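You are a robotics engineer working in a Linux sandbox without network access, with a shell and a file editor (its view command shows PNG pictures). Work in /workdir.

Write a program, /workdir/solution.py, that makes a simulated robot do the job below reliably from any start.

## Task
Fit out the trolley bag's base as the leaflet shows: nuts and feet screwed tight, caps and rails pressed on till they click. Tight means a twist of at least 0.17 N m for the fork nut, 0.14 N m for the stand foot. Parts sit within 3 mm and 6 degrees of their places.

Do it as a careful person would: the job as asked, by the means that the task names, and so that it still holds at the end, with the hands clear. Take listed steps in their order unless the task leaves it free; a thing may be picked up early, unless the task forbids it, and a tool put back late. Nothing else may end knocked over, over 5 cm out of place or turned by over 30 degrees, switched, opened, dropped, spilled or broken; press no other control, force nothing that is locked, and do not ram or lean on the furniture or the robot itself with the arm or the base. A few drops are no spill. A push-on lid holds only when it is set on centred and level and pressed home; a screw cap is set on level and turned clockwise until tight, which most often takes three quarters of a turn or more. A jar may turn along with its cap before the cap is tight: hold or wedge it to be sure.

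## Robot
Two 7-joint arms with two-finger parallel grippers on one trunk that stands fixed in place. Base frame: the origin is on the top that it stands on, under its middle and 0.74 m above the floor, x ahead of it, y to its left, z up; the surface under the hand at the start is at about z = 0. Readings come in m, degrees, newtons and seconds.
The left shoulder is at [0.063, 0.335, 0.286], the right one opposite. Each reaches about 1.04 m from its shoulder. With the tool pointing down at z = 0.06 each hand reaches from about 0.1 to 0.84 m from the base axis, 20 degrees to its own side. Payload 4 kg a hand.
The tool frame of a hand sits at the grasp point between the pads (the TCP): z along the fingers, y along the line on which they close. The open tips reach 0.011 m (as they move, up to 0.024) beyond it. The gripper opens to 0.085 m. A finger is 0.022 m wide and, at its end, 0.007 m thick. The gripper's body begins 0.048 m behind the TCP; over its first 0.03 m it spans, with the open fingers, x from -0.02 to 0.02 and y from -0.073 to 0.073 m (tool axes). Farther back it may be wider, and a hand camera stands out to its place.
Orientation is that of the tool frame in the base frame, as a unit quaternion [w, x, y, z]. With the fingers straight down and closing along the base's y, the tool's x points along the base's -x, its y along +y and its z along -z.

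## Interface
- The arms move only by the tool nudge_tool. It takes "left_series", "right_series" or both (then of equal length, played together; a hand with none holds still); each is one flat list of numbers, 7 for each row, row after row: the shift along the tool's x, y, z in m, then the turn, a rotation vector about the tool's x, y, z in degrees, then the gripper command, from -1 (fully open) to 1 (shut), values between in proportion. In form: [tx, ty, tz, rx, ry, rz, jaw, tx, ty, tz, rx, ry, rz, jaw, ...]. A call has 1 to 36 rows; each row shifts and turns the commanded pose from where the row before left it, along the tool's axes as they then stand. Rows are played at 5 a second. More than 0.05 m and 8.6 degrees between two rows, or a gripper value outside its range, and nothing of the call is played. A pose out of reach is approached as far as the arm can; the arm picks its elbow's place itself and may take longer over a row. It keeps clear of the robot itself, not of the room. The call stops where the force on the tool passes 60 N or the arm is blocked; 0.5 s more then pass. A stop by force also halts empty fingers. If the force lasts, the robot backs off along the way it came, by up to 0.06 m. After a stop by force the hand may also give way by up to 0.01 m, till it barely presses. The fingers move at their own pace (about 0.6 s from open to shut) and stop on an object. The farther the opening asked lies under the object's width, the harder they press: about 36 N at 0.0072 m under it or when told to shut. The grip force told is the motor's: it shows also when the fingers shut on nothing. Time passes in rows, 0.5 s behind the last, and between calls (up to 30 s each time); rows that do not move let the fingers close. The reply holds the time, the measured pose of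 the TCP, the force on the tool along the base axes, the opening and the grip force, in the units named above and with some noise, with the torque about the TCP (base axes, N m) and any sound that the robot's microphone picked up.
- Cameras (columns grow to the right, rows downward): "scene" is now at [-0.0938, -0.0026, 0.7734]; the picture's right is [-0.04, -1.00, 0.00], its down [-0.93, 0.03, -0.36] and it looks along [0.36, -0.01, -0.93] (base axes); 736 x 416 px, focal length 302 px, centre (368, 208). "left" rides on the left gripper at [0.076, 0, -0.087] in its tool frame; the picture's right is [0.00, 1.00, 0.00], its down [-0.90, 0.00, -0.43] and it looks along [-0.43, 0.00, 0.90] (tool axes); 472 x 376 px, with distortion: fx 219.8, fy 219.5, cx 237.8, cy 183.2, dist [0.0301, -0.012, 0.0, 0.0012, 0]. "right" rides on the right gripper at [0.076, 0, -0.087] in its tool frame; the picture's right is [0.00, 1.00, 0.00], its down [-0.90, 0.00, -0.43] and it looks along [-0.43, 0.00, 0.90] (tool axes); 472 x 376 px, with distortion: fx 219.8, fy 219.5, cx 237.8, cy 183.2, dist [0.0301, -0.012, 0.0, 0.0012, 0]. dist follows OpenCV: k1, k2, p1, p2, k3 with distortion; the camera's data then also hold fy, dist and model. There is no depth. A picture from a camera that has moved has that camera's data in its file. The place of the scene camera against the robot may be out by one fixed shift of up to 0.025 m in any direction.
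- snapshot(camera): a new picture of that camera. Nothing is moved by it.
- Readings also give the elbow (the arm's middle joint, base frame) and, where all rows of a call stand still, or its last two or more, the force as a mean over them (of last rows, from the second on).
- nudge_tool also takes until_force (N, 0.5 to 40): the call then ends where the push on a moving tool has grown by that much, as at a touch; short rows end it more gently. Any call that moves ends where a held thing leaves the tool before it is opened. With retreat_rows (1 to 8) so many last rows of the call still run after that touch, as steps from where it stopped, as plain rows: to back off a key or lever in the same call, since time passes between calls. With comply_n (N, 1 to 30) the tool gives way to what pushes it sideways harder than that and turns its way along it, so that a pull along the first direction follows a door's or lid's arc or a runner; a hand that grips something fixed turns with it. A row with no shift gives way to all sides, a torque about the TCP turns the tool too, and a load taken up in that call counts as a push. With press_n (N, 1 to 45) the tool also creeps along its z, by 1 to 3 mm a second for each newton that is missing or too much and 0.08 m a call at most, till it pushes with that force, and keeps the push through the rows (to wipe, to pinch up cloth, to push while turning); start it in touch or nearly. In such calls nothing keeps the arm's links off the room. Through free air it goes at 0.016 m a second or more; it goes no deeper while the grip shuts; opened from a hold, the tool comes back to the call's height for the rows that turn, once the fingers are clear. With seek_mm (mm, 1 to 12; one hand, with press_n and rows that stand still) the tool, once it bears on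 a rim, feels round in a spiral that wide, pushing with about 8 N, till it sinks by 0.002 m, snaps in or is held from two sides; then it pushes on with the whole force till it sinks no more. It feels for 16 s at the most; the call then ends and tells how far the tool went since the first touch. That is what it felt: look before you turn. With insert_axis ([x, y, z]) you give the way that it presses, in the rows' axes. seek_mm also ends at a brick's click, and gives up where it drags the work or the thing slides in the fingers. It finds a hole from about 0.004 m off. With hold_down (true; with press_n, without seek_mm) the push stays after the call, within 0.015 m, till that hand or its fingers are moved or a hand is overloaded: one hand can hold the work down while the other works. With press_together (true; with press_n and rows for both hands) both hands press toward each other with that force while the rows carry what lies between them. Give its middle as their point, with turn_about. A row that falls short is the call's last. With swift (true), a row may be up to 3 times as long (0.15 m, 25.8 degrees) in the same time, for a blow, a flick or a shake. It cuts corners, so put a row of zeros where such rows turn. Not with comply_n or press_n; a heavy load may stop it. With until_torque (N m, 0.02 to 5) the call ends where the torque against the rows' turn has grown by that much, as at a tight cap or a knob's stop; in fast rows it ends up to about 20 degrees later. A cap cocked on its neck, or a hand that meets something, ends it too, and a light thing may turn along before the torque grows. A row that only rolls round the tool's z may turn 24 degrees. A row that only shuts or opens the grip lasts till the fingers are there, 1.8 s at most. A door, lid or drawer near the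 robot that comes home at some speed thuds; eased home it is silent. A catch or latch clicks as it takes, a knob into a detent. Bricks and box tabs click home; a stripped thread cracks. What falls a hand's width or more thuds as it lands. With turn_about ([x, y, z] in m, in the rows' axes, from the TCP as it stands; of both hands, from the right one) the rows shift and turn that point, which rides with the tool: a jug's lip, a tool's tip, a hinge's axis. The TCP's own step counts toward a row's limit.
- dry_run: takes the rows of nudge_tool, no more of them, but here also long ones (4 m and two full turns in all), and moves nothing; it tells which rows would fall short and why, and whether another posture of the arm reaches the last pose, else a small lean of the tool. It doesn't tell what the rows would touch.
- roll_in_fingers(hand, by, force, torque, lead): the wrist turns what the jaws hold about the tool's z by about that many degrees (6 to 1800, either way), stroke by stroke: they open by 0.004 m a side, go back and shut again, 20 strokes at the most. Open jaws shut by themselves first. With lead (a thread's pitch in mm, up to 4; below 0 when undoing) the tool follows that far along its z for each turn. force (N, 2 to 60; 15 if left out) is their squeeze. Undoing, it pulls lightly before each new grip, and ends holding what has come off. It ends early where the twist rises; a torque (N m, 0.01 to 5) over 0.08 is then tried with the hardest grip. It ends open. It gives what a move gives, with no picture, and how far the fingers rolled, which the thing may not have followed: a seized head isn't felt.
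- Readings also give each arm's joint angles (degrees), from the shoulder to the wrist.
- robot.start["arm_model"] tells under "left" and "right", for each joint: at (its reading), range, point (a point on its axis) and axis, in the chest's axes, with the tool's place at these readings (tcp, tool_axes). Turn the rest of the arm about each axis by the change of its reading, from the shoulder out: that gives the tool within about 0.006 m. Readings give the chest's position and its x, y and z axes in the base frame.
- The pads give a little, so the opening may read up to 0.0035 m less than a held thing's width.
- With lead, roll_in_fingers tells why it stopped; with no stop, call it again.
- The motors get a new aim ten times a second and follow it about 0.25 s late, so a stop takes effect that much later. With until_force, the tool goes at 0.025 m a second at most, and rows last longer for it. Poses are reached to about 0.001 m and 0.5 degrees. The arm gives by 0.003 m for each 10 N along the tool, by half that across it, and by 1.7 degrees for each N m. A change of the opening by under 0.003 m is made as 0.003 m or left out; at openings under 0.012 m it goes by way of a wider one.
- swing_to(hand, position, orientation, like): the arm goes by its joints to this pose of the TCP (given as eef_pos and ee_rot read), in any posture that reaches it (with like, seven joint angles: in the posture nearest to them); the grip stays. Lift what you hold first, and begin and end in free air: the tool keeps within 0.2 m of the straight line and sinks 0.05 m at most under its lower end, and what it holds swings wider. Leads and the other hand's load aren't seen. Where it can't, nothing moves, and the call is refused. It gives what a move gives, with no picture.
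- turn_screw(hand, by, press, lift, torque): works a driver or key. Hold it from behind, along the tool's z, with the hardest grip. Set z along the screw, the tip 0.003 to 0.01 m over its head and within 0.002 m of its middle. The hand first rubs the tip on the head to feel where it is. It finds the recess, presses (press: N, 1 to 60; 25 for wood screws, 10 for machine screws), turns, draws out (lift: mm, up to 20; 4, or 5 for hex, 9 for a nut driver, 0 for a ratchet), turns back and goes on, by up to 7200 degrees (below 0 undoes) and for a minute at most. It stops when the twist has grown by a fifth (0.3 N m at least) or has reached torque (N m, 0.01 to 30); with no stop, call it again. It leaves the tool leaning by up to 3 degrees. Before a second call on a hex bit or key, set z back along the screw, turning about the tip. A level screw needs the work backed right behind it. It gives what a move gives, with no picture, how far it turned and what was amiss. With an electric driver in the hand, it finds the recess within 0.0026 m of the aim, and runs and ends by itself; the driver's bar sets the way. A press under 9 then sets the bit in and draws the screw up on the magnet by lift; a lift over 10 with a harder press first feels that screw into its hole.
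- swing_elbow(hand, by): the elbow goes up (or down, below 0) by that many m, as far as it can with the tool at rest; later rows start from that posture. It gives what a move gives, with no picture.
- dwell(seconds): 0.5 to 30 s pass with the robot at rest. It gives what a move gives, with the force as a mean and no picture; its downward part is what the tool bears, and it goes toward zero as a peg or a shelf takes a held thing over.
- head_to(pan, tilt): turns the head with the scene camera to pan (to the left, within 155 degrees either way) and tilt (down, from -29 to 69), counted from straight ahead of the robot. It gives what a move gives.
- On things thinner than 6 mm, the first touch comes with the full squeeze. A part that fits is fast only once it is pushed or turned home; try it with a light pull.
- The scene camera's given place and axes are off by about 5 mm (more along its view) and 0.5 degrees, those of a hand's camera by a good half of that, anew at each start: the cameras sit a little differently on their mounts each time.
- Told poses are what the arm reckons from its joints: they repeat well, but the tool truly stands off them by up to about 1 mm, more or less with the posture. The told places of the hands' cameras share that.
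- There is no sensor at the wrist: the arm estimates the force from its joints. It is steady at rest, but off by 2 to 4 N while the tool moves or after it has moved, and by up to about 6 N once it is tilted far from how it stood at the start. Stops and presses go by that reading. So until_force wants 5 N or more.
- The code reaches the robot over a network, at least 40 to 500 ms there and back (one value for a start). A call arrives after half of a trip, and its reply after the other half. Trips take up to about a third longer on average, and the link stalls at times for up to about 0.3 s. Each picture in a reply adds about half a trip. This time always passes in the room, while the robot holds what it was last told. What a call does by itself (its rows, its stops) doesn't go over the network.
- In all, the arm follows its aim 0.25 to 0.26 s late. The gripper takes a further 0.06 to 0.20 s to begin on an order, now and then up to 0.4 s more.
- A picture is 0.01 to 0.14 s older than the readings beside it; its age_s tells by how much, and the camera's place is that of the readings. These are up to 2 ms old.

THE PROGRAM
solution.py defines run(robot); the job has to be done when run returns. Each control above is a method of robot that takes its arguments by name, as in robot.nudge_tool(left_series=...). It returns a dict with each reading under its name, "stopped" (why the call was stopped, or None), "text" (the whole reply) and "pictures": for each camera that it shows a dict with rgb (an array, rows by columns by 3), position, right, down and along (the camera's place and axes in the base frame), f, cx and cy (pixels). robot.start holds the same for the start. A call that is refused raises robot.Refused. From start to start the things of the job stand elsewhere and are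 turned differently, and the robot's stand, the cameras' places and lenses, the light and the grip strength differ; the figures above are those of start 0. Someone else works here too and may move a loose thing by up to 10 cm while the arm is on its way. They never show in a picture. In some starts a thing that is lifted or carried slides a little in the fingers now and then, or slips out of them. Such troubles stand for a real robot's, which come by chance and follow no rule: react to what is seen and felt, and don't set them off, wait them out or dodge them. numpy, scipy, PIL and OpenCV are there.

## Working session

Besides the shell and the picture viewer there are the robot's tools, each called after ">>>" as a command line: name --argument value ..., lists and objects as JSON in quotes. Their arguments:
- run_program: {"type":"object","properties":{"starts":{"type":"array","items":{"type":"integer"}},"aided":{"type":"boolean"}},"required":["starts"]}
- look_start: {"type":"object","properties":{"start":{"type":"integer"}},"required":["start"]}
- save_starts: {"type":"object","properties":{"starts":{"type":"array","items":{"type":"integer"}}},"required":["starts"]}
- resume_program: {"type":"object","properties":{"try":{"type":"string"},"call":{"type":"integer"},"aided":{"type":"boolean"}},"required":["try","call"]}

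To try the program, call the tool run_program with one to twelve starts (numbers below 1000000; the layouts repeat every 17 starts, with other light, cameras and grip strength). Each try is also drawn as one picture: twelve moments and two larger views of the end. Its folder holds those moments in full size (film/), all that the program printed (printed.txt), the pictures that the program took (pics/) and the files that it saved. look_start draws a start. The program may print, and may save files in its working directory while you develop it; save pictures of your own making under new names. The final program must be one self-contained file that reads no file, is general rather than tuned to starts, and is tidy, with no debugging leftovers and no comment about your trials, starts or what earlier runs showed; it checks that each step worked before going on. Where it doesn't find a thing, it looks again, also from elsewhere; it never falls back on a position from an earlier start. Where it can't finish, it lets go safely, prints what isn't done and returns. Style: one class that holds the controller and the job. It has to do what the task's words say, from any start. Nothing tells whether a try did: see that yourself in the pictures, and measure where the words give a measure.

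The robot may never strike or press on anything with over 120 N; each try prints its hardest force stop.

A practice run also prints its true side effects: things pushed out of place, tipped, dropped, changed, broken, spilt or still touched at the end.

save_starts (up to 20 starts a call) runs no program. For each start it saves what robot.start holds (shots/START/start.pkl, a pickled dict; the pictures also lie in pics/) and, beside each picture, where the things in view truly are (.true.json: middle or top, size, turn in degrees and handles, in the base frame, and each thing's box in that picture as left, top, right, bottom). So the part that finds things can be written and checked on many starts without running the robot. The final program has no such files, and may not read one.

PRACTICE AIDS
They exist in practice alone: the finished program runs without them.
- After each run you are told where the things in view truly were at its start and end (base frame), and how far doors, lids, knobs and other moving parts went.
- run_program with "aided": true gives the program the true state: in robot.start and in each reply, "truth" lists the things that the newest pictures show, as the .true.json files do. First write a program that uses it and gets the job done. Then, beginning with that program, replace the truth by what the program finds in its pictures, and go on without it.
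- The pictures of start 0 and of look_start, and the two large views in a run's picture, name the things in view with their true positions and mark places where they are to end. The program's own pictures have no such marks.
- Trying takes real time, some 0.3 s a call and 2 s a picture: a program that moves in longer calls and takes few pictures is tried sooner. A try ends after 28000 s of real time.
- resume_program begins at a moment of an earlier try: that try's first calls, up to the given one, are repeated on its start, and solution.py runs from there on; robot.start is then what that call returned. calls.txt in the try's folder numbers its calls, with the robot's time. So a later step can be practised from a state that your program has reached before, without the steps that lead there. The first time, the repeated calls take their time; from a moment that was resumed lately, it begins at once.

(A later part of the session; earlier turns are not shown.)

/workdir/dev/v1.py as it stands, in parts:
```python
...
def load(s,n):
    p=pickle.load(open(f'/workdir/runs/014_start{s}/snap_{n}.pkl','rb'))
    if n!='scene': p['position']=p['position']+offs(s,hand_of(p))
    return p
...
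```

View /workdir/start0/pics/000_scene.png

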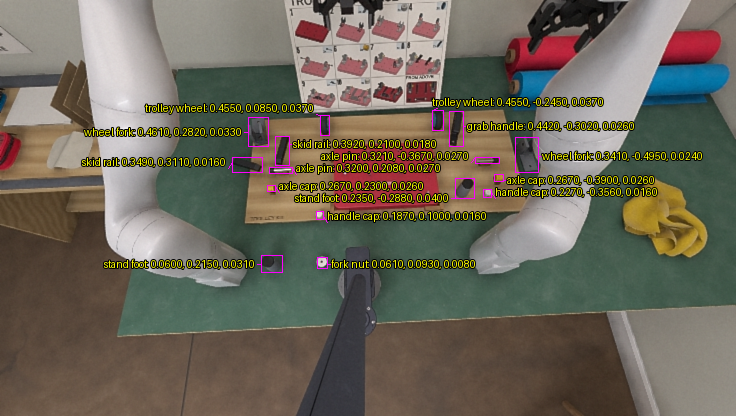

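```bash
cd /workdir && for f in e5 e6 e7 e8 e9; do echo "#### $f"; cat dev/$f.py; done; cat lay.py | head -30
```

```text
#### e5
import time
PAN=np.array([0.2896,-0.0797,0.0367])
def pick(d,h,T,w,open_):
    d.grip(h,open_); d.swing(h,moved(T,Z*0.09)); d.go(h,moved(T,Z*0.02)); d.go(h,T,step=0.01); d.grip(h,0); d.go(h,moved(T,Z*0.1),step=0.03)
def J(w): return float(np.clip(1-2*w/0.085,-1,1))
def run(robot):
    d=Lab(robot); h='left'
    F=shift(0.4606,0.2821,0.0082)@turn(Z,190.3); G=shift(0.023,0,0.043)@pointing_down(0)
    pick(d,h,F@G,0.038,0.06)
    F=pose_of(PAN+[0.039,0.108,0]); T=F@G
    d.swing(h,moved(T,Z*0.07)); d.go(h,moved(T,Z*0.027),step=0.02)
    d.go(h,moved(T,-Z*0.004),step=0.005,until_force=6)
    d.grip(h,0.06); d.go(h,moved(T,Z*0.08))
    N=shift(0.0606,0.0933,-0.0008); G=shift(0,0,0.0265)@pointing_down(-45)
    pick(d,h,N@G,0.025,0.05)
    N=pose_of(PAN+[0.006,0.108,0.005]); G=shift(0,0,0.0265)@pointing_down(-80); T=N@G
    d.swing(h,moved(T,Z*0.08)); d.go(h,moved(T,Z*0.022),step=0.02)
    d.go(h,moved(T,-Z*0.002),step=0.004,until_force=6)
    print(d.last['left_joint angles'],d.last["left joints allow a turn about the tool's z of"])
    for k in range(10):
        n=13
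        d.play(h,[[0,0,24/360*0.001,0,0,24,d.jaw[h]]]*n,until_torque=0.25); d.say(h,'fwd',text=True); print(d.last['left_joint angles'])
        if d.last['stopped']: break
        d.jaw[h]=J(0.034); d.play(h,[[0]*6+[d.jaw[h]]]+[[0,0,0,0,0,-24,d.jaw[h]]]*n+[[0]*6+[1]]); d.jaw[h]=1; d.say(h,'back')
    d.snap(h,'nut_t'); d.truth('fork nut')
    d.last=robot.dwell(seconds=0.5); d.say(h,'dwell',text=True)
    d.last=robot.roll_in_fingers(hand=h,by=120,force=15,torque=0.25,lead=1.0); d.say(h,'roll',text=True)
    d.snap(h,'nut_t2'); d.truth('fork nut')
#### e6
def run(robot):
    d=Lab(robot); h='left'
    print([k for k in robot.start if 'arm' in k])
    d.go(h,moved(d.pose(h),Z*0.1))
    AX=PAN+[0.062,0.108,0.035]
    pick(d,h,shift(0.4548,0.085,0.0368+0.015+0.024)@pointing_down(0),0.045)
    T=pose_of(AX+[0,0,0.039])@pointing_down(0)
    d.swing(h,moved(T,Z*0.07)); d.go(h,moved(T,Z*0.045),step=0.02); d.snap(h,'wh_hover')
    d.go(h,moved(T,-Z*0.004),step=0.005,until_force=6)
    d.grip(h,0.04); d.go(h,moved(T,Z*0.08)); d.snap(h,'wh_done'); d.truth('trolley wheel')
    pick(d,h,shift(0.3204,0.2389-0.0015,0.026+0.019)@pointing_down(90),0.04)
    T=pose_of(AX+[0,0.019+0.014-0.0015,0.019])@pointing_down(90)
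    d.swing(h,moved(T,[0,0.055,0.06])); d.go(h,moved(T,[0,0.055,0]),step=0.02); d.snap(h,'pin_hover')
    d.go(h,moved(T,[0,-0.003,0]),step=0.005,until_force=8); d.snap(h,'pin_in'); d.truth('axle pin'); d.truth('trolley wheel')
    d.grip(h,0.035); d.go(h,moved(d.pose(h),Z*0.08)); d.snap(h,'pin_done'); d.truth('axle pin')
    pick(d,h,shift(0.2666,0.2376-0.0125,0.0252+0.020)@pointing_down(90),0.04)
    T=pose_of(AX+[0,-0.019-0.0125,0.020])@pointing_down(90)
    d.swing(h,moved(T,[0,-0.018,0.06])); d.go(h,moved(T,[0,-0.018,0]),step=0.02); d.snap(h,'cap_hover')
    for k in range(6):
        d.go(h,moved(T,[0,-0.009+k*0.0025,0]),step=0.003,until_force=20); d.snap(h,f'cap{k}'); d.truth('axle pin'); d.truth('axle cap')
    d.grip(h,0.035); d.go(h,moved(d.pose(h),Z*0.08)); d.snap(h,'cap_done');d.truth('axle pin'); d.truth('axle cap')
#### e7
def run(robot):
    d=Lab(robot); h='left'
    AX=PAN+[0.062,0.108,0.035]
    T=pose_of(AX+[0,-0.019-0.0125,0.020-0.0018])@pointing_down(90)
    d.go(h,moved(T,[0,-0.016,0]),step=0.003)
    for k in range(4):
        d.go(h,moved(T,[0,-0.009+k*0.002,0]),step=0.002,until_force=8); d.snap(h,f'cap{k}'); d.truth('axle pin'); d.truth('axle cap')
    d.grip(h,0.03); d.go(h,moved(d.pose(h),Z*0.07)); d.snap(h,'cap_done');d.truth('axle pin'); d.truth('axle cap')
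    d.grip(h,0.085)
    T=pose_of(AX+[0,-0.002,0.010])@pointing_down(0)
    d.go(h,moved(T,Z*0.07)); d.snap(h,'sq_hover'); d.go(h,T,step=0.005,until_force=6)
    for w in (0.078,0.074,0.070,0.066,0.062):
        d.grip(h,w); d.say(h,'sq',text=True); d.snap(h,f'sq{int(w*1000)}'); d.truth('axle pin'); d.truth('axle cap')
    d.grip(h,0.085); d.go(h,moved(T,Z*0.07)); d.snap(h,'sq_done'); d.truth('axle pin'); d.truth('axle cap'); d.truth('trolley wheel')
#### e8
def run(robot):
    d=Lab(robot); h='left'
    # rail
    R=shift(0.392,0.21,0.009)@turn(Z,79+90-180); G=shift(0,0,0.026)@pointing_down(0)
    pick(d,h,R@G,0.04); d.snap(h,'rail_held'); d.truth('skid rail')
    R=pose_of(PAN+[0.033,0.042,0]); T=R@G
    d.swing(h,moved(T,Z*0.07)); d.go(h,moved(T,Z*0.012),step=0.02); d.snap(h,'rail_hover'); d.truth('skid rail')
    d.go(h,moved(T,-Z*0.004),step=0.003,until_force=6); d.snap(h,'rail_touch'); d.truth('skid rail')
    for f in (8,8,8,8):
        d.go(h,moved(d.pose(h),-Z*0.008),step=0.002,until_force=f); d.snap(h,'rail_p'); d.truth('skid rail')
        if 'heard' in d.last['text']: break
    d.grip(h,0.04); d.go(h,moved(d.pose(h),Z*0.06)); d.snap(h,'rail_done'); d.truth('skid rail')
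    d.swing(h,shift(0.35,0.3,0.25)@pointing_down(0))
    h='right'
    # handle
    Hd=shift(0.442,-0.302,0.009)@turn(Z,163-180); G=shift(0,0,0.040)@pointing_down(0)
    d.swing(h,d.view([0.442,-0.302,0.03],0.15,70,-30)); d.snap(h,'handle0')
    d.swing(h,d.view([0.442,-0.302,0.03],0.15,70,-10)); d.snap(h,'handle1')
    pick(d,h,Hd@G,0.045); d.snap(h,'handle_held'); d.truth('grab handle')
    Hd=pose_of(PAN+[-0.066,0,0])@turn(Z,90); T=Hd@G
    d.swing(h,moved(T,Z*0.07)); d.go(h,moved(T,Z*0.018),step=0.02); d.snap(h,'handle_hover'); d.truth('grab handle')
    d.go(h,moved(T,-Z*0.004),step=0.003,until_force=6); d.snap(h,'handle_touch'); d.truth('grab handle')
    d.grip(h,0.04); d.go(h,moved(d.pose(h),Z*0.06)); d.snap(h,'handle_done'); d.truth('grab handle')
    # handle cap
    C=shift(0.227,-0.356,0.009); G=shift(0,0,0.026)@pointing_down(0)
    pick(d,h,C@G,0.035); d.snap(h,'hc_held'); d.truth('handle cap')
    C=pose_of(PAN+[-0.066,-0.048,0.005]); G=shift(0,0,0.026)@pointing_down(90); T=C@G
    d.swing(h,moved(T,Z*0.07)); d.go(h,moved(T,Z*0.014),step=0.02); d.snap(h,'hc_hover'); d.truth('handle cap')
    d.go(h,moved(T,-Z*0.004),step=0.003,until_force=6); d.snap(h,'hc_touch'); d.truth('handle cap')
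    for f in (8,8,8,8):
        d.go(h,moved(d.pose(h),-Z*0.008),step=0.002,until_force=f); d.snap(h,'hc_p'); d.truth('handle cap')
        if 'heard' in d.last['text']: break
    d.grip(h,0.03); d.go(h,moved(d.pose(h),Z*0.06)); d.snap(h,'hc_done'); d.truth('handle cap')
    # foot
    F=shift(0.235,-0.288,0.009); G=shift(0,0,0.052)@pointing_down(0)
    pick(d,h,F@G,0.055); d.snap(h,'foot_held'); d.truth('stand foot')
    F=pose_of(PAN+[-0.066,-0.108,0]); G=shift(0,0,0.052)@pointing_down(100); T=F@G
    d.swing(h,moved(T,Z*0.07)); d.go(h,moved(T,Z*0.016),step=0.02); d.snap(h,'foot_hover'); d.truth('stand foot')
    d.go(h,moved(T,-Z*0.004),step=0.003,until_force=6); d.snap(h,'foot_touch'); d.truth('stand foot')
    print(d.last['right_joint angles'],d.last.get("right joints allow a turn about the tool's z of"))
    d.last=robot.roll_in_fingers(hand=h,by=720,force=15,torque=0.2,lead=1.0); d.say(h,'roll',text=True); d.snap(h,'foot_r'); d.truth('stand foot')
#### e9
def run(robot):
    d=Lab(robot); h='right'
    d.swing(h,shift(0.35,-0.4,0.25)@pointing_down(-60))
    h='left'
    R=pose_of(PAN+[0.033,0.042,0]); T=R@shift(0,0,0.026)@pointing_down(0)
    d.grip(h,0.04); d.swing(h,moved(T,Z*0.07)); d.go(h,moved(T,Z*0.003),step=0.02); d.grip(h,0)
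    for f in (12,18,24,30):
        d.play(h,[[0]*6+[1]]*5,press_n=f); d.say(h,f'press{f}',text=True); d.snap(h,'rail_p'); d.truth('skid rail')
        if 'heard' in d.last['text']: break
    d.grip(h,0.04); d.go(h,moved(d.pose(h),Z*0.06)); d.snap(h,'rail_done'); d.truth('skid rail')
    # handle cap
    C=shift(0.187,0.1,0.009); G=shift(0,0,0.026)@pointing_down(-60)
    pick(d,h,C@G,0.035); d.snap(h,'hc_held'); d.truth('handle cap')
    C=pose_of(PAN+[-0.066,0.048,0.005]); G=shift(0,0,0.026)@pointing_down(-90); T=C@G
    d.swing(h,moved(T,Z*0.07)); d.go(h,moved(T,Z*0.014),step=0.02); d.snap(h,'hc_hover'); d.truth('handle cap')
    d.go(h,moved(T,-Z*0.004),step=0.003,until_force=6); d.snap(h,'hc_touch'); d.truth('handle cap')
    for f in (10,15,20,25,30):
        d.play(h,[[0]*6+[1]]*5,press_n=f); d.say(h,f'press{f}',T,text=True); d.snap(h,'hc_p'); d.truth('handle cap')
        if 'heard' in d.last['text']: break
    d.grip(h,0.03); d.go(h,moved(d.pose(h),Z*0.06)); d.snap(h,'hc_done'); d.truth('handle cap')
    # foot
    F=shift(0.235,-0.288,0.009); G=shift(0,0,0.052)@pointing_down(-60)
    d.go(h,moved(d.pose(h),Z*0.06))
    pick(d,h,F@G,0.055); d.snap(h,'foot_held'); d.truth('stand foot')
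    F=pose_of(PAN+[-0.066,-0.108,0]); G=shift(0,0,0.052)@pointing_down(-60); T=F@G
    d.swing(h,moved(T,Z*0.07)); d.go(h,moved(T,Z*0.016),step=0.02); d.snap(h,'foot_hover'); d.truth('stand foot')
    d.go(h,moved(T,-Z*0.004),step=0.003,until_force=6); d.say(h,'touch',T); d.snap(h,'foot_touch'); d.truth('stand foot')
    print(d.last['left_joint angles'],d.last.get("left joints allow a turn about the tool's z of"))
    for k in range(4):
        d.last=robot.roll_in_fingers(hand=h,by=720,force=15,torque=0.2,lead=1.0); d.say(h,'roll',T,text=True); d.snap(h,f'foot_r{k}'); d.truth('stand foot')
        if 'torque' in (d.last['stopped'] or ''): break
import json,pickle
SH={'fork nut':'nut','grab handle':'hand','handle cap':'hcap','skid rail':'rail','stand foot':'foot','wheel fork':'fork'}
for s in range(17):
    th={}
    for c in ['scene','left','right']:
        for t in json.load(open(f'shots/{s}/pics/000_{c}.true.json'))['things']:
            th[(t['name'],tuple(t['centre']))]=t
    w=[k[1] for k in th if 'wheel' in k[0] and 'fork' not in k[0]]
    print(s,'wheels',[(round(a[0]*100),round(a[1]*100)) for a in w],' '.join(f"{SH[k[0]]}({k[1][0]*100:.0f},{k[1][1]*100:.0f}{',T%d'%th[k]['tilt'] if th[k]['tilt']>2 else ''})" for k in sorted(th) if k[0] in SH), set(k[0] for k in th if k[0] not in SH)-{'axle cap','axle pin','trolley wheel'} or '')
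```

```bash
cd /workdir && cat dev/v6.py; python3 -c "
import json
d=json.load(open('shots/0/pics/000_scene.true.json'))
print(d.keys())
for t in d['things'][:4]: print(t)
"; tail -c 2500 runs/011_start0/printed.txt; ls runs/011_start0 runs/014_start2 | head -70
```

```text
exec(open('/workdir/dev/v1.py').read())
cv2.setNumThreads(1)
bad=[];t0=time.time();n=0
def desc(f): return f"{f.kind.name}|z{f.pose[2,2]:.2f} s{f.score:.0f} c{f.cover/f.area:.2f} e{f.share:.2f}"
for s in map(int,sys.argv[2:]):
    for k,name,c,tilt,h in parts_of(s):
        V=[getview(s,f'part{k}_{ab}') for ab in 'ab']; pan=V[0].pan
        for v in V: weigh(v,[])
        F=identify(V,c+np.array([.005,-.005,0]),pan,[],reach=0.016); n+=1
        f=F[0]; m=carry(f.pose,f.kind.shape.middle); tl=angle_between(f.pose[:3,2],Z)
        if f.kind in(WHEEL,): tl=min(tl,180-tl); tilt=min(tilt,180-tilt)
        ok=f.kind is NAME[name] and np.linalg.norm(m-c)<0.003 and abs(tl-tilt)<4
        if not ok:
            print(s,k,name,tilt,'err',((m-c)*1000).round(1),round(tl),'::',' ; '.join(desc(g) for g in F[:3]))
            for v in V:
                im,M=crop(v,c,max(.03,NAME[name].shape.radius*1.2),200); e=seen_edges(f.kind.shape,f.pose,v)
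                for q in e.pixels@M[:,:2].T+M[:,2]: cv2.circle(im,tuple(q.round().astype(int)),0,(0,255,0),-1)
                cv2.putText(im,f'{s}.{k}',(2,12),0,.5,(255,255,0)); bad.append(im)
print(n,len(bad)//2,(time.time()-t0)/n)
if bad: tile(bad,6,f'/workdir/v/{sys.argv[1]}.png')
dict_keys(['time_s', 'things'])
{'name': 'grab handle', 'centre': [0.442, -0.302, 0.026], 'size': [0.12, 0.022, 0.034], 'yaw': 163.0, 'tilt': 0, 'foot_top_z': [0.009, 0.043], 'box': [449, 111, 463, 146]}
{'name': 'wheel fork', 'centre': [0.461, 0.282, 0.033], 'size': [0.038, 0.094, 0.048], 'yaw': 100.0, 'tilt': 0, 'foot_top_z': [0.009, 0.057], 'box': [248, 117, 268, 146]}
{'name': 'trolley wheel', 'centre': [0.455, 0.085, 0.037], 'size': [0.056, 0.056, 0.021], 'yaw': -29.0, 'tilt': 90, 'foot_top_z': [0.009, 0.065], 'box': [320, 115, 329, 135]}
{'name': 'axle pin', 'centre': [0.32, 0.208, 0.027], 'size': [0.016, 0.016, 0.063], 'yaw': -180.0, 'tilt': 90, 'foot_top_z': [0.018, 0.036], 'box': [269, 167, 292, 173]}
  truth [([0.352, 0.03, 0.072], 180.0, 90), ([0.321, -0.367, 0.027], 0.0, 90)]
   truth [([0.352, 0.0, 0.072], 180.0, 90), ([0.267, -0.39, 0.026], 0.0, 90)]
grip l t201.1 [351.6  -6.2  89.9]  F [-1.5, 1.3, 0.6] w 0.0304 0.0 
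   truth [([0.352, 0.03, 0.072], 180.0, 90), ([0.321, -0.367, 0.027], 0.0, 90)]
   truth [([0.352, 0.0, 0.072], 180.0, 90), ([0.267, -0.39, 0.026], 0.0, 90)]
grip l t204.0 [351.4  -6.6 159.3]  F [-1.7, 0.9, 1.9] w 0.0851 0.0 
go l t210.8 [352.   26.2  82. ] err [ 0.4 -0.1  0.3] 0.5 F [-1.3, 0.6, -0.1] w 0.0851 0.0 
     [] [0.01, -0.24, 0.12]
grip l t211.9 [351.8  26.1  81.8]  F [-1.2, 0.9, 0.1] w 0.078 0.1 
sq l t211.9 [351.8  26.1  81.8]  F [-1.2, 0.9, 0.1] w 0.078 0.1 
     [] [0.03, -0.24, 0.16]
   truth [([0.352, 0.03, 0.072], 180.0, 90), ([0.321, -0.367, 0.027], 0.0, 90)]
   truth [([0.352, 0.0, 0.072], 180.0, 90), ([0.267, -0.39, 0.026], 0.0, 90)]
grip l t213.4 [351.9  26.1  81.8]  F [-1.1, 0.9, 0.1] w 0.0738 0.1 
sq l t213.4 [351.9  26.1  81.8]  F [-1.1, 0.9, 0.1] w 0.0738 0.1 
     [] [0.02, -0.25, 0.17]
   truth [([0.352, 0.03, 0.072], 180.0, 90), ([0.321, -0.367, 0.027], 0.0, 90)]
   truth [([0.352, 0.0, 0.072], 180.0, 90), ([0.267, -0.39, 0.026], 0.0, 90)]
grip l t215.0 [351.9  26.1  81.8]  F [-1.2, 0.9, 0.1] w 0.0703 0.2 
sq l t215.0 [351.9  26.1  81.8]  F [-1.2, 0.9, 0.1] w 0.0703 0.2 
     [] [0.03, -0.27, 0.16]
   truth [([0.352, 0.03, 0.072], -180.0, 90), ([0.321, -0.367, 0.027], 0.0, 90)]
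   truth [([0.352, -0.001, 0.072], -180.0, 90), ([0.267, -0.39, 0.026], 0.0, 90)]
grip l t216.7 [351.9  26.1  82. ]  F [-1.2, 1.0, 0.2] w 0.07 10.4 
sq l t216.7 [351.9  26.1  82. ]  F [-1.2, 1.0, 0.2] w 0.07 10.4 
     [] [0.0, -0.26, 0.16]
   truth [([0.352, 0.03, 0.072], -180.0, 90), ([0.321, -0.367, 0.027], 0.0, 90)]
   truth [([0.352, 0.0, 0.072], 179.0, 90), ([0.267, -0.39, 0.026], 0.0, 90)]
grip l t222.6 [352.   26.   82.6]  F [-1.3, 0.7, -0.1] w 0.0693 21.6 
sq l t222.6 [352.   26.   82.6]  F [-1.3, 0.7, -0.1] w 0.0693 21.6 
     ['heard: snap'] [0.13, -0.22, 0.07]
   truth [([0.352, 0.029, 0.072], 179.0, 90), ([0.321, -0.367, 0.027], 0.0, 90)]
   truth [([0.352, 0.0, 0.072], 179.0, 90), ([0.267, -0.39, 0.026], 0.0, 90)]
grip l t223.8 [352.   26.   82.6]  F [-1.2, 0.9, -0.1] w 0.0851 0.1 
   truth [([0.352, 0.029, 0.072], 180.0, 90), ([0.321, -0.367, 0.027], 0.0, 90)]
   truth [([0.352, 0.0, 0.072], 180.0, 90), ([0.267, -0.39, 0.026], 0.0, 90)]
   truth [([0.352, 0.027, 0.072], -180.0, 90), ([0.455, -0.245, 0.037], -1.0, 90)]
runs/011_start0:
calls.txt
film
film.png
pics
printed.txt
snap_cap0.pkl
snap_cap1.pkl
snap_cap2.pkl
snap_cap3.pkl
snap_cap_done.pkl
snap_sq62.pkl
snap_sq66.pkl
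snap_sq70.pkl
snap_sq74.pkl
snap_sq78.pkl
snap_sq_done.pkl
snap_sq_hover.pkl
solution.py

runs/014_start2:
calls.txt
film
film.png
pics
printed.txt
snap_left_cal0.pkl
snap_left_cal1.pkl
snap_left_cal2.pkl
snap_left_sur0.pkl
snap_left_sur1.pkl
snap_left_sur2.pkl
snap_part0_a.pkl
snap_part0_b.pkl
snap_part10_a.pkl
snap_part10_b.pkl
snap_part11_a.pkl
snap_part11_b.pkl
snap_part12_a.pkl
snap_part12_b.pkl
snap_part1_a.pkl
snap_part1_b.pkl
snap_part2_a.pkl
snap_part2_b.pkl
snap_part3_a.pkl
snap_part3_b.pkl
snap_part4_a.pkl
snap_part4_b.pkl
snap_part5_a.pkl
snap_part5_b.pkl
snap_part6_a.pkl
snap_part6_b.pkl
snap_part7_a.pkl
snap_part7_b.pkl
snap_part8_a.pkl
snap_part8_b.pkl
snap_part9_a.pkl
snap_part9_b.pkl
snap_right_cal0.pkl
snap_right_cal1.pkl
snap_right_cal2.pkl
snap_right_sur0.pkl
snap_right_sur1.pkl
snap_right_sur2.pkl
snap_scene.pkl
solution.py
truth.pkl
```

```bash
cd /workdir && python3 lay.py; cat runs/014_start2/calls.txt | head -30; cat dev/armconst.py | head -20; cat dev/lab.py
```

```text
0 wheels [(46, 8), (46, -24)] nut(6,9) hand(44,-30) hcap(19,10) hcap(23,-36) rail(35,31,T9) rail(39,21) foot(6,22) foot(24,-29) fork(34,-50) fork(46,28) 
1 wheels [(46, 8), (46, -24)] nut(13,21) nut(22,-42) hand(38,-43) hcap(28,15) rail(36,19) rail(37,31,T14) foot(7,-21) foot(24,9) fork(44,16) fork(47,-44) 
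2 wheels [(46, 8), (46, -24)] nut(6,9) nut(22,-42) hand(37,-46,T8) hcap(12,18) rail(40,29) rail(40,23) foot(23,-32) foot(30,36,T93) fork(44,16) fork(47,-35) 
3 wheels [(46, 38), (46, 6)] nut(13,-14) nut(24,47) hand(37,-1) hcap(19,-5) rail(42,60) rail(52,60,T90) foot(18,4) fork(34,-24) fork(46,48) {'trolley pan'}
4 wheels [(40, 34), (40, 0)] nut(1,-12) nut(1,40) hand(32,-23,T11) hcap(6,-14) hcap(20,41) rail(38,55) rail(44,54) foot(21,-9) fork(36,44) fork(44,-13) 
5 wheels [(46, 18), (46, -14)] nut(10,-25) nut(17,40,T44) hand(29,-39,T7) hcap(29,20) rail(38,35) rail(51,39,T10) foot(12,-11) foot(14,23) fork(47,-31) fork(49,30) 
6 wheels [(46, 18), (46, -14)] nut(16,-29,T90) nut(28,39) hand(44,-33) hcap(20,29) rail(44,32) rail(48,38) foot(8,18) foot(12,-10) fork(44,26) fork(45,-23) 
7 wheels [(46, 18), (46, -14)] nut(19,-43) nut(22,36) hand(43,-24) hcap(18,32) rail(31,40,T11) rail(39,40) foot(5,20) foot(11,-12) fork(32,-44) fork(44,26) 
8 wheels [(46, 28), (46, -4)] nut(13,-21) nut(15,30) hand(38,-27,T7) hcap(23,51,T90) rail(40,49) rail(44,42) foot(13,37,T93) foot(25,-8) fork(44,36) fork(46,-12) 
9 wheels [(46, 18), (46, -14)] nut(12,-25) nut(24,21) hand(41,-38,T8) hcap(13,19) rail(39,38) rail(40,31) foot(12,-14) foot(18,22) fork(44,26) fork(44,-23) 
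10 wheels [(46, 18), (46, -14)] nut(20,-34) nut(29,39) hand(47,-38,T7) hcap(16,28,T86) rail(35,41,T10) rail(42,32) foot(19,36) foot(26,-24) fork(31,24) fork(44,-22) 
11 wheels [(40, 24), (40, -10)] nut(16,-38) nut(20,44) hand(44,-24) hcap(22,23) rail(44,45) rail(45,37) foot(-0,42) foot(2,-13) fork(32,-32,T15) fork(33,47,T8) 
12 wheels [(40, 24), (40, -10)] nut(2,41) nut(10,-20) hand(38,-22) hcap(16,-29) rail(39,36) rail(46,45,T11) foot(15,-14) foot(21,44) fork(33,-34,T18) fork(39,30) 
13 wheels [(46, 8), (46, -24)] nut(22,-41) nut(24,15) hand(41,-34) hcap(22,28) rail(34,32,T90) rail(44,22) foot(8,8) foot(27,-29) fork(40,16) fork(41,-48,T8) 
14 wheels [(46, 38), (46, 6)] nut(12,-10) nut(26,57) hand(39,-12) hcap(19,-14) rail(44,60) rail(44,52) foot(24,45) foot(27,1) fork(44,46) fork(48,-4) 
15 wheels [(40, 24), (40, -10)] nut(8,24) nut(13,-20) hand(40,-28) hcap(1,-22) rail(30,45,T11) rail(40,40) foot(18,30) foot(22,-18) fork(35,-21) fork(39,30) 
16 wheels [(40, 24), (40, -10)] nut(11,-26,T90) hand(39,-33,T6) hcap(6,-26) hcap(11,25,T86) rail(31,34) rail(39,42) foot(14,-12) foot(20,33) fork(33,-17) fork(45,34) 
1 11.0 s swing_to
2 16.1 s swing_to
3 16.1 s snapshot
4 21.6 s swing_to
5 21.7 s snapshot
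6 25.7 s swing_to
7 25.8 s snapshot
8 32.3 s swing_to
9 32.4 s snapshot
10 36.0 s swing_to
11 36.0 s snapshot
12 39.1 s swing_to
13 39.2 s snapshot
14 44.2 s swing_to
15 44.2 s snapshot
16 56.4 s swing_to
17 61.4 s swing_to
18 61.5 s snapshot
19 65.0 s swing_to
20 65.1 s snapshot
21 72.0 s swing_to
22 72.1 s snapshot
23 76.0 s swing_to
24 76.1 s snapshot
25 83.0 s swing_to
26 83.1 s snapshot
27 86.4 s swing_to
28 86.5 s snapshot
29 89.9 s swing_to
30 90.0 s snapshot
ARM0={'arm_model': {'left': {'at': [28.46, 41.58, -15.16, 50.87, 10.01, 88.57, 139.86], 'range': [[-175.0, 175.0], [-126.0, 126.0], [-175.0, 175.0], [2.0, 145.0], [-175.0, 175.0], [-117.0, 117.0], [-175.0, 175.0]], 'point': [[0.06, 0.33, -0.1283], [0.0626, 0.3347, 0.0], [0.1884, 0.2738, 0.1574], [0.3071, 0.2024, 0.3159], [0.4623, 0.0632, 0.3118], [0.5431, -0.0052, 0.3091], [0.543, -0.0054, 0.1417]], 'axis': [[0.0, 0.0, -1.0], [0.4766, 0.8791, 0.0], [0.5835, -0.3163, 0.748], [0.632, 0.7553, -0.1736], [0.7639, -0.6449, -0.0249], [0.6451, 0.7641, 0.0001], [0.0001, 0.0001, -1.0]], 'slides': [False, False, False, False, False, False, False], 'tcp': [0.543, -0.0053, -0.0004], 'tool_axes': [[-1.0, 0.0005, -0.0001], [0.0005, 1.0, 0.0001], [0.0001, 0.0001, -1.0]]}, 'right': {'at': [53.19, 22.59, 93.38, 97.97, -22.7, 83.99, -137.02], 'range': [[-175.0, 175.0], [-126.0, 126.0], [-175.0, 175.0], [2.0, 145.0], [-175.0, 175.0], [-117.0, 117.0], [-175.0, 175.0]], 'point': [[0.06, -0.33, -0.1283], [0.0643, -0.3332, 0.0], [0.1178, -0.2723, 0.1943], [0.1701, -0.2031, 0.3861], [0.3255, -0.34, 0.3616], [0.4027, -0.4117, 0.3504], [0.4027, -0.4114, 0.183]], 'axis': [[0.0, 0.0, 1.0], [-0.8007, 0.5991, 0.0], [-0.2302, -0.3076, -0.9233], [0.5994, 0.7026, -0.3835], [-0.7274, 0.6781, 0.1055], [0.6819, 0.7315, 0.0002], [0.0005, -0.0007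, 1.0]], 'slides': [False, False, False, False, False, False, False], 'tcp': [0.4026, -0.4113, 0.0409], 'tool_axes': [[-1.0, 0.0002, 0.0005], [0.0002, 1.0, 0.0007], [-0.0005, 0.0007, -1.0]]}}, 'chest position': [0.0003, -0.0, 0.2857]}
import pickle
def quat_of(T):
    x,y,z,w=Rotation.from_matrix(T[:3,:3]).as_quat(); return [float(w),float(x),float(y),float(z)]
CAMT=pose_of([0.076,0,-0.087],np.array([[0,1,0],[-0.9028,0,-0.4301],[-0.4301,0,0.9028]]).T)
np.set_printoptions(precision=4,suppress=True,linewidth=170)
class Lab:
    def __init__(s,robot,arms=None):
        s.r=robot; s.last=robot.start; s.jaw={h:1-2*min(0.085,s.last[h+'_gripper_width'])/0.085 if s.last[h+'_gripper_force']<3 else 1 for h in HANDS}
        st=ARM0 if 'arm_model' not in robot.start else robot.start
        s.arm={h:make_arm(st['arm_model'][h],st['chest position']) for h in HANDS}
    def pose(s,h):
        q=s.last[h+'_ee_rot']; return pose_of(s.last[h+'_eef_pos'],Rotation.from_quat([q[1],q[2],q[3],q[0]]).as_matrix())
    def rows(s,T0,T,jaw,step=0.04,ang=8.0):
        rv=rotation_vector(inverse(T0)@T); d=T[:3,3]-T0[:3,3]
        n=max(1,int(math.ceil(max(np.linalg.norm(d)/step,np.degrees(np.linalg.norm(rv))/ang))))
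        return [list((T0[:3,:3]@rotation(rv*k/n)).T@d/n)+list(np.degrees(rv)/n)+[jaw] for k in range(n)]
    def play(s,h,rows,**k):
        for i in range(0,len(rows),36):
            s.last=s.r.nudge_tool(**{h+'_series':[float(x) for r in rows[i:i+36] for x in r]},**k)
            if s.last['stopped']: break
        return s.last
    def say(s,h,tag,T=None,text=False):
        L=s.last; P=s.pose(h)
        e='' if T is None else f"err {((P[:3,3]-T[:3,3])*1e3).round(1)} {apart(P,T)[1]:.1f}"
        if tag!='go' or text or max(map(abs,L[h+'_force']))>5: print(tag,h[0],f"t{L['time_s']}",(P[:3,3]*1e3).round(1),e,'F',L[h+'_force'],'w',L[h+'_gripper_width'],L[h+'_gripper_force'],(L['stopped'] or '')[:75])
        if text:
            extra=[l for l in L['text'].split('\n') if not l.startswith(('left_','right_','time_s','chest','head pan','truth'))]
            print('    ',[e for e in extra if 'joints allow' not in e and e!=L['stopped']],L[h+'_wrist_torque'])
    def go(s,h,T,step=0.04,tag='go',**k):
        s.play(h,s.rows(s.pose(h),T,s.jaw[h],step),**k); s.say(h,tag,T,text=bool(k)); return s.last
    def grip(s,h,w):
        s.jaw[h]=float(np.clip(1-2*w/0.085,-1,1)); s.play(h,[[0]*6+[s.jaw[h]]]); s.say(h,'grip')
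    def best(s,h,T):
        a=s.arm[h]; sw=np.arange(-60,61,10.); Q,E=postures(a,T,sw)
        if not len(Q): return None
        m=np.minimum(Q-a.limits[:,0],a.limits[:,1]-Q).min(1)
        cost=np.tile(np.abs(sw),4)/30+(Q[:,1]<0)*2+(Q[:,5]<0)*1+np.maximum(0,20-m)/4
        k=cost.argmin(); return Q[k] if m[k]>1 else None
    def swing(s,h,T):
        q=s.best(h,T)
        if q is None: raise RuntimeError('no posture')
        try: s.last=s.r.swing_to(hand=h,position=T[:3,3].tolist(),orientation=quat_of(T),like=q.tolist())
        except s.r.Refused as e: print('refused',e); raise
        s.say(h,'swing',T); s.dq=np.array(s.last[h+'_joint angles'])-q
        if np.abs(s.dq).max()>8: print('   dq',s.dq.round(0),q.round(0))
        return True
    def snap(s,c,name):
        r=s.r.snapshot(camera=c); p=r['pictures'][c]; s.last={**s.last,**r}
        p['readings']={k:v for k,v in s.last.items() if k not in('pictures','text')}
        pickle.dump(p,open(f'snap_{name}.pkl','wb')); return p
    def view(s,target,dist,yaw,pitch,v=110):
        T=pointing_down(yaw,pitch); d=(T@CAMT)[:3,:3]@unit([0,(v-183)/220,1])
        return moved(T,np.array(target)-d*dist-T[:3,:3]@CAMT[:3,3])
    def truth(s,name):
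        print('   truth',[(t['centre'],t['yaw'],t['tilt']) for t in s.last.get('truth',[]) if t['name']==name])

PAN=np.array([0.2896,-0.0797,0.0367])
def pick(d,h,T,open_):
    d.grip(h,open_); d.swing(h,moved(T,Z*0.09)); d.go(h,moved(T,Z*0.02)); d.go(h,T,step=0.01); d.grip(h,0); d.go(h,moved(T,Z*0.1),step=0.03)
def J(w): return float(np.clip(1-2*w/0.085,-1,1))
```

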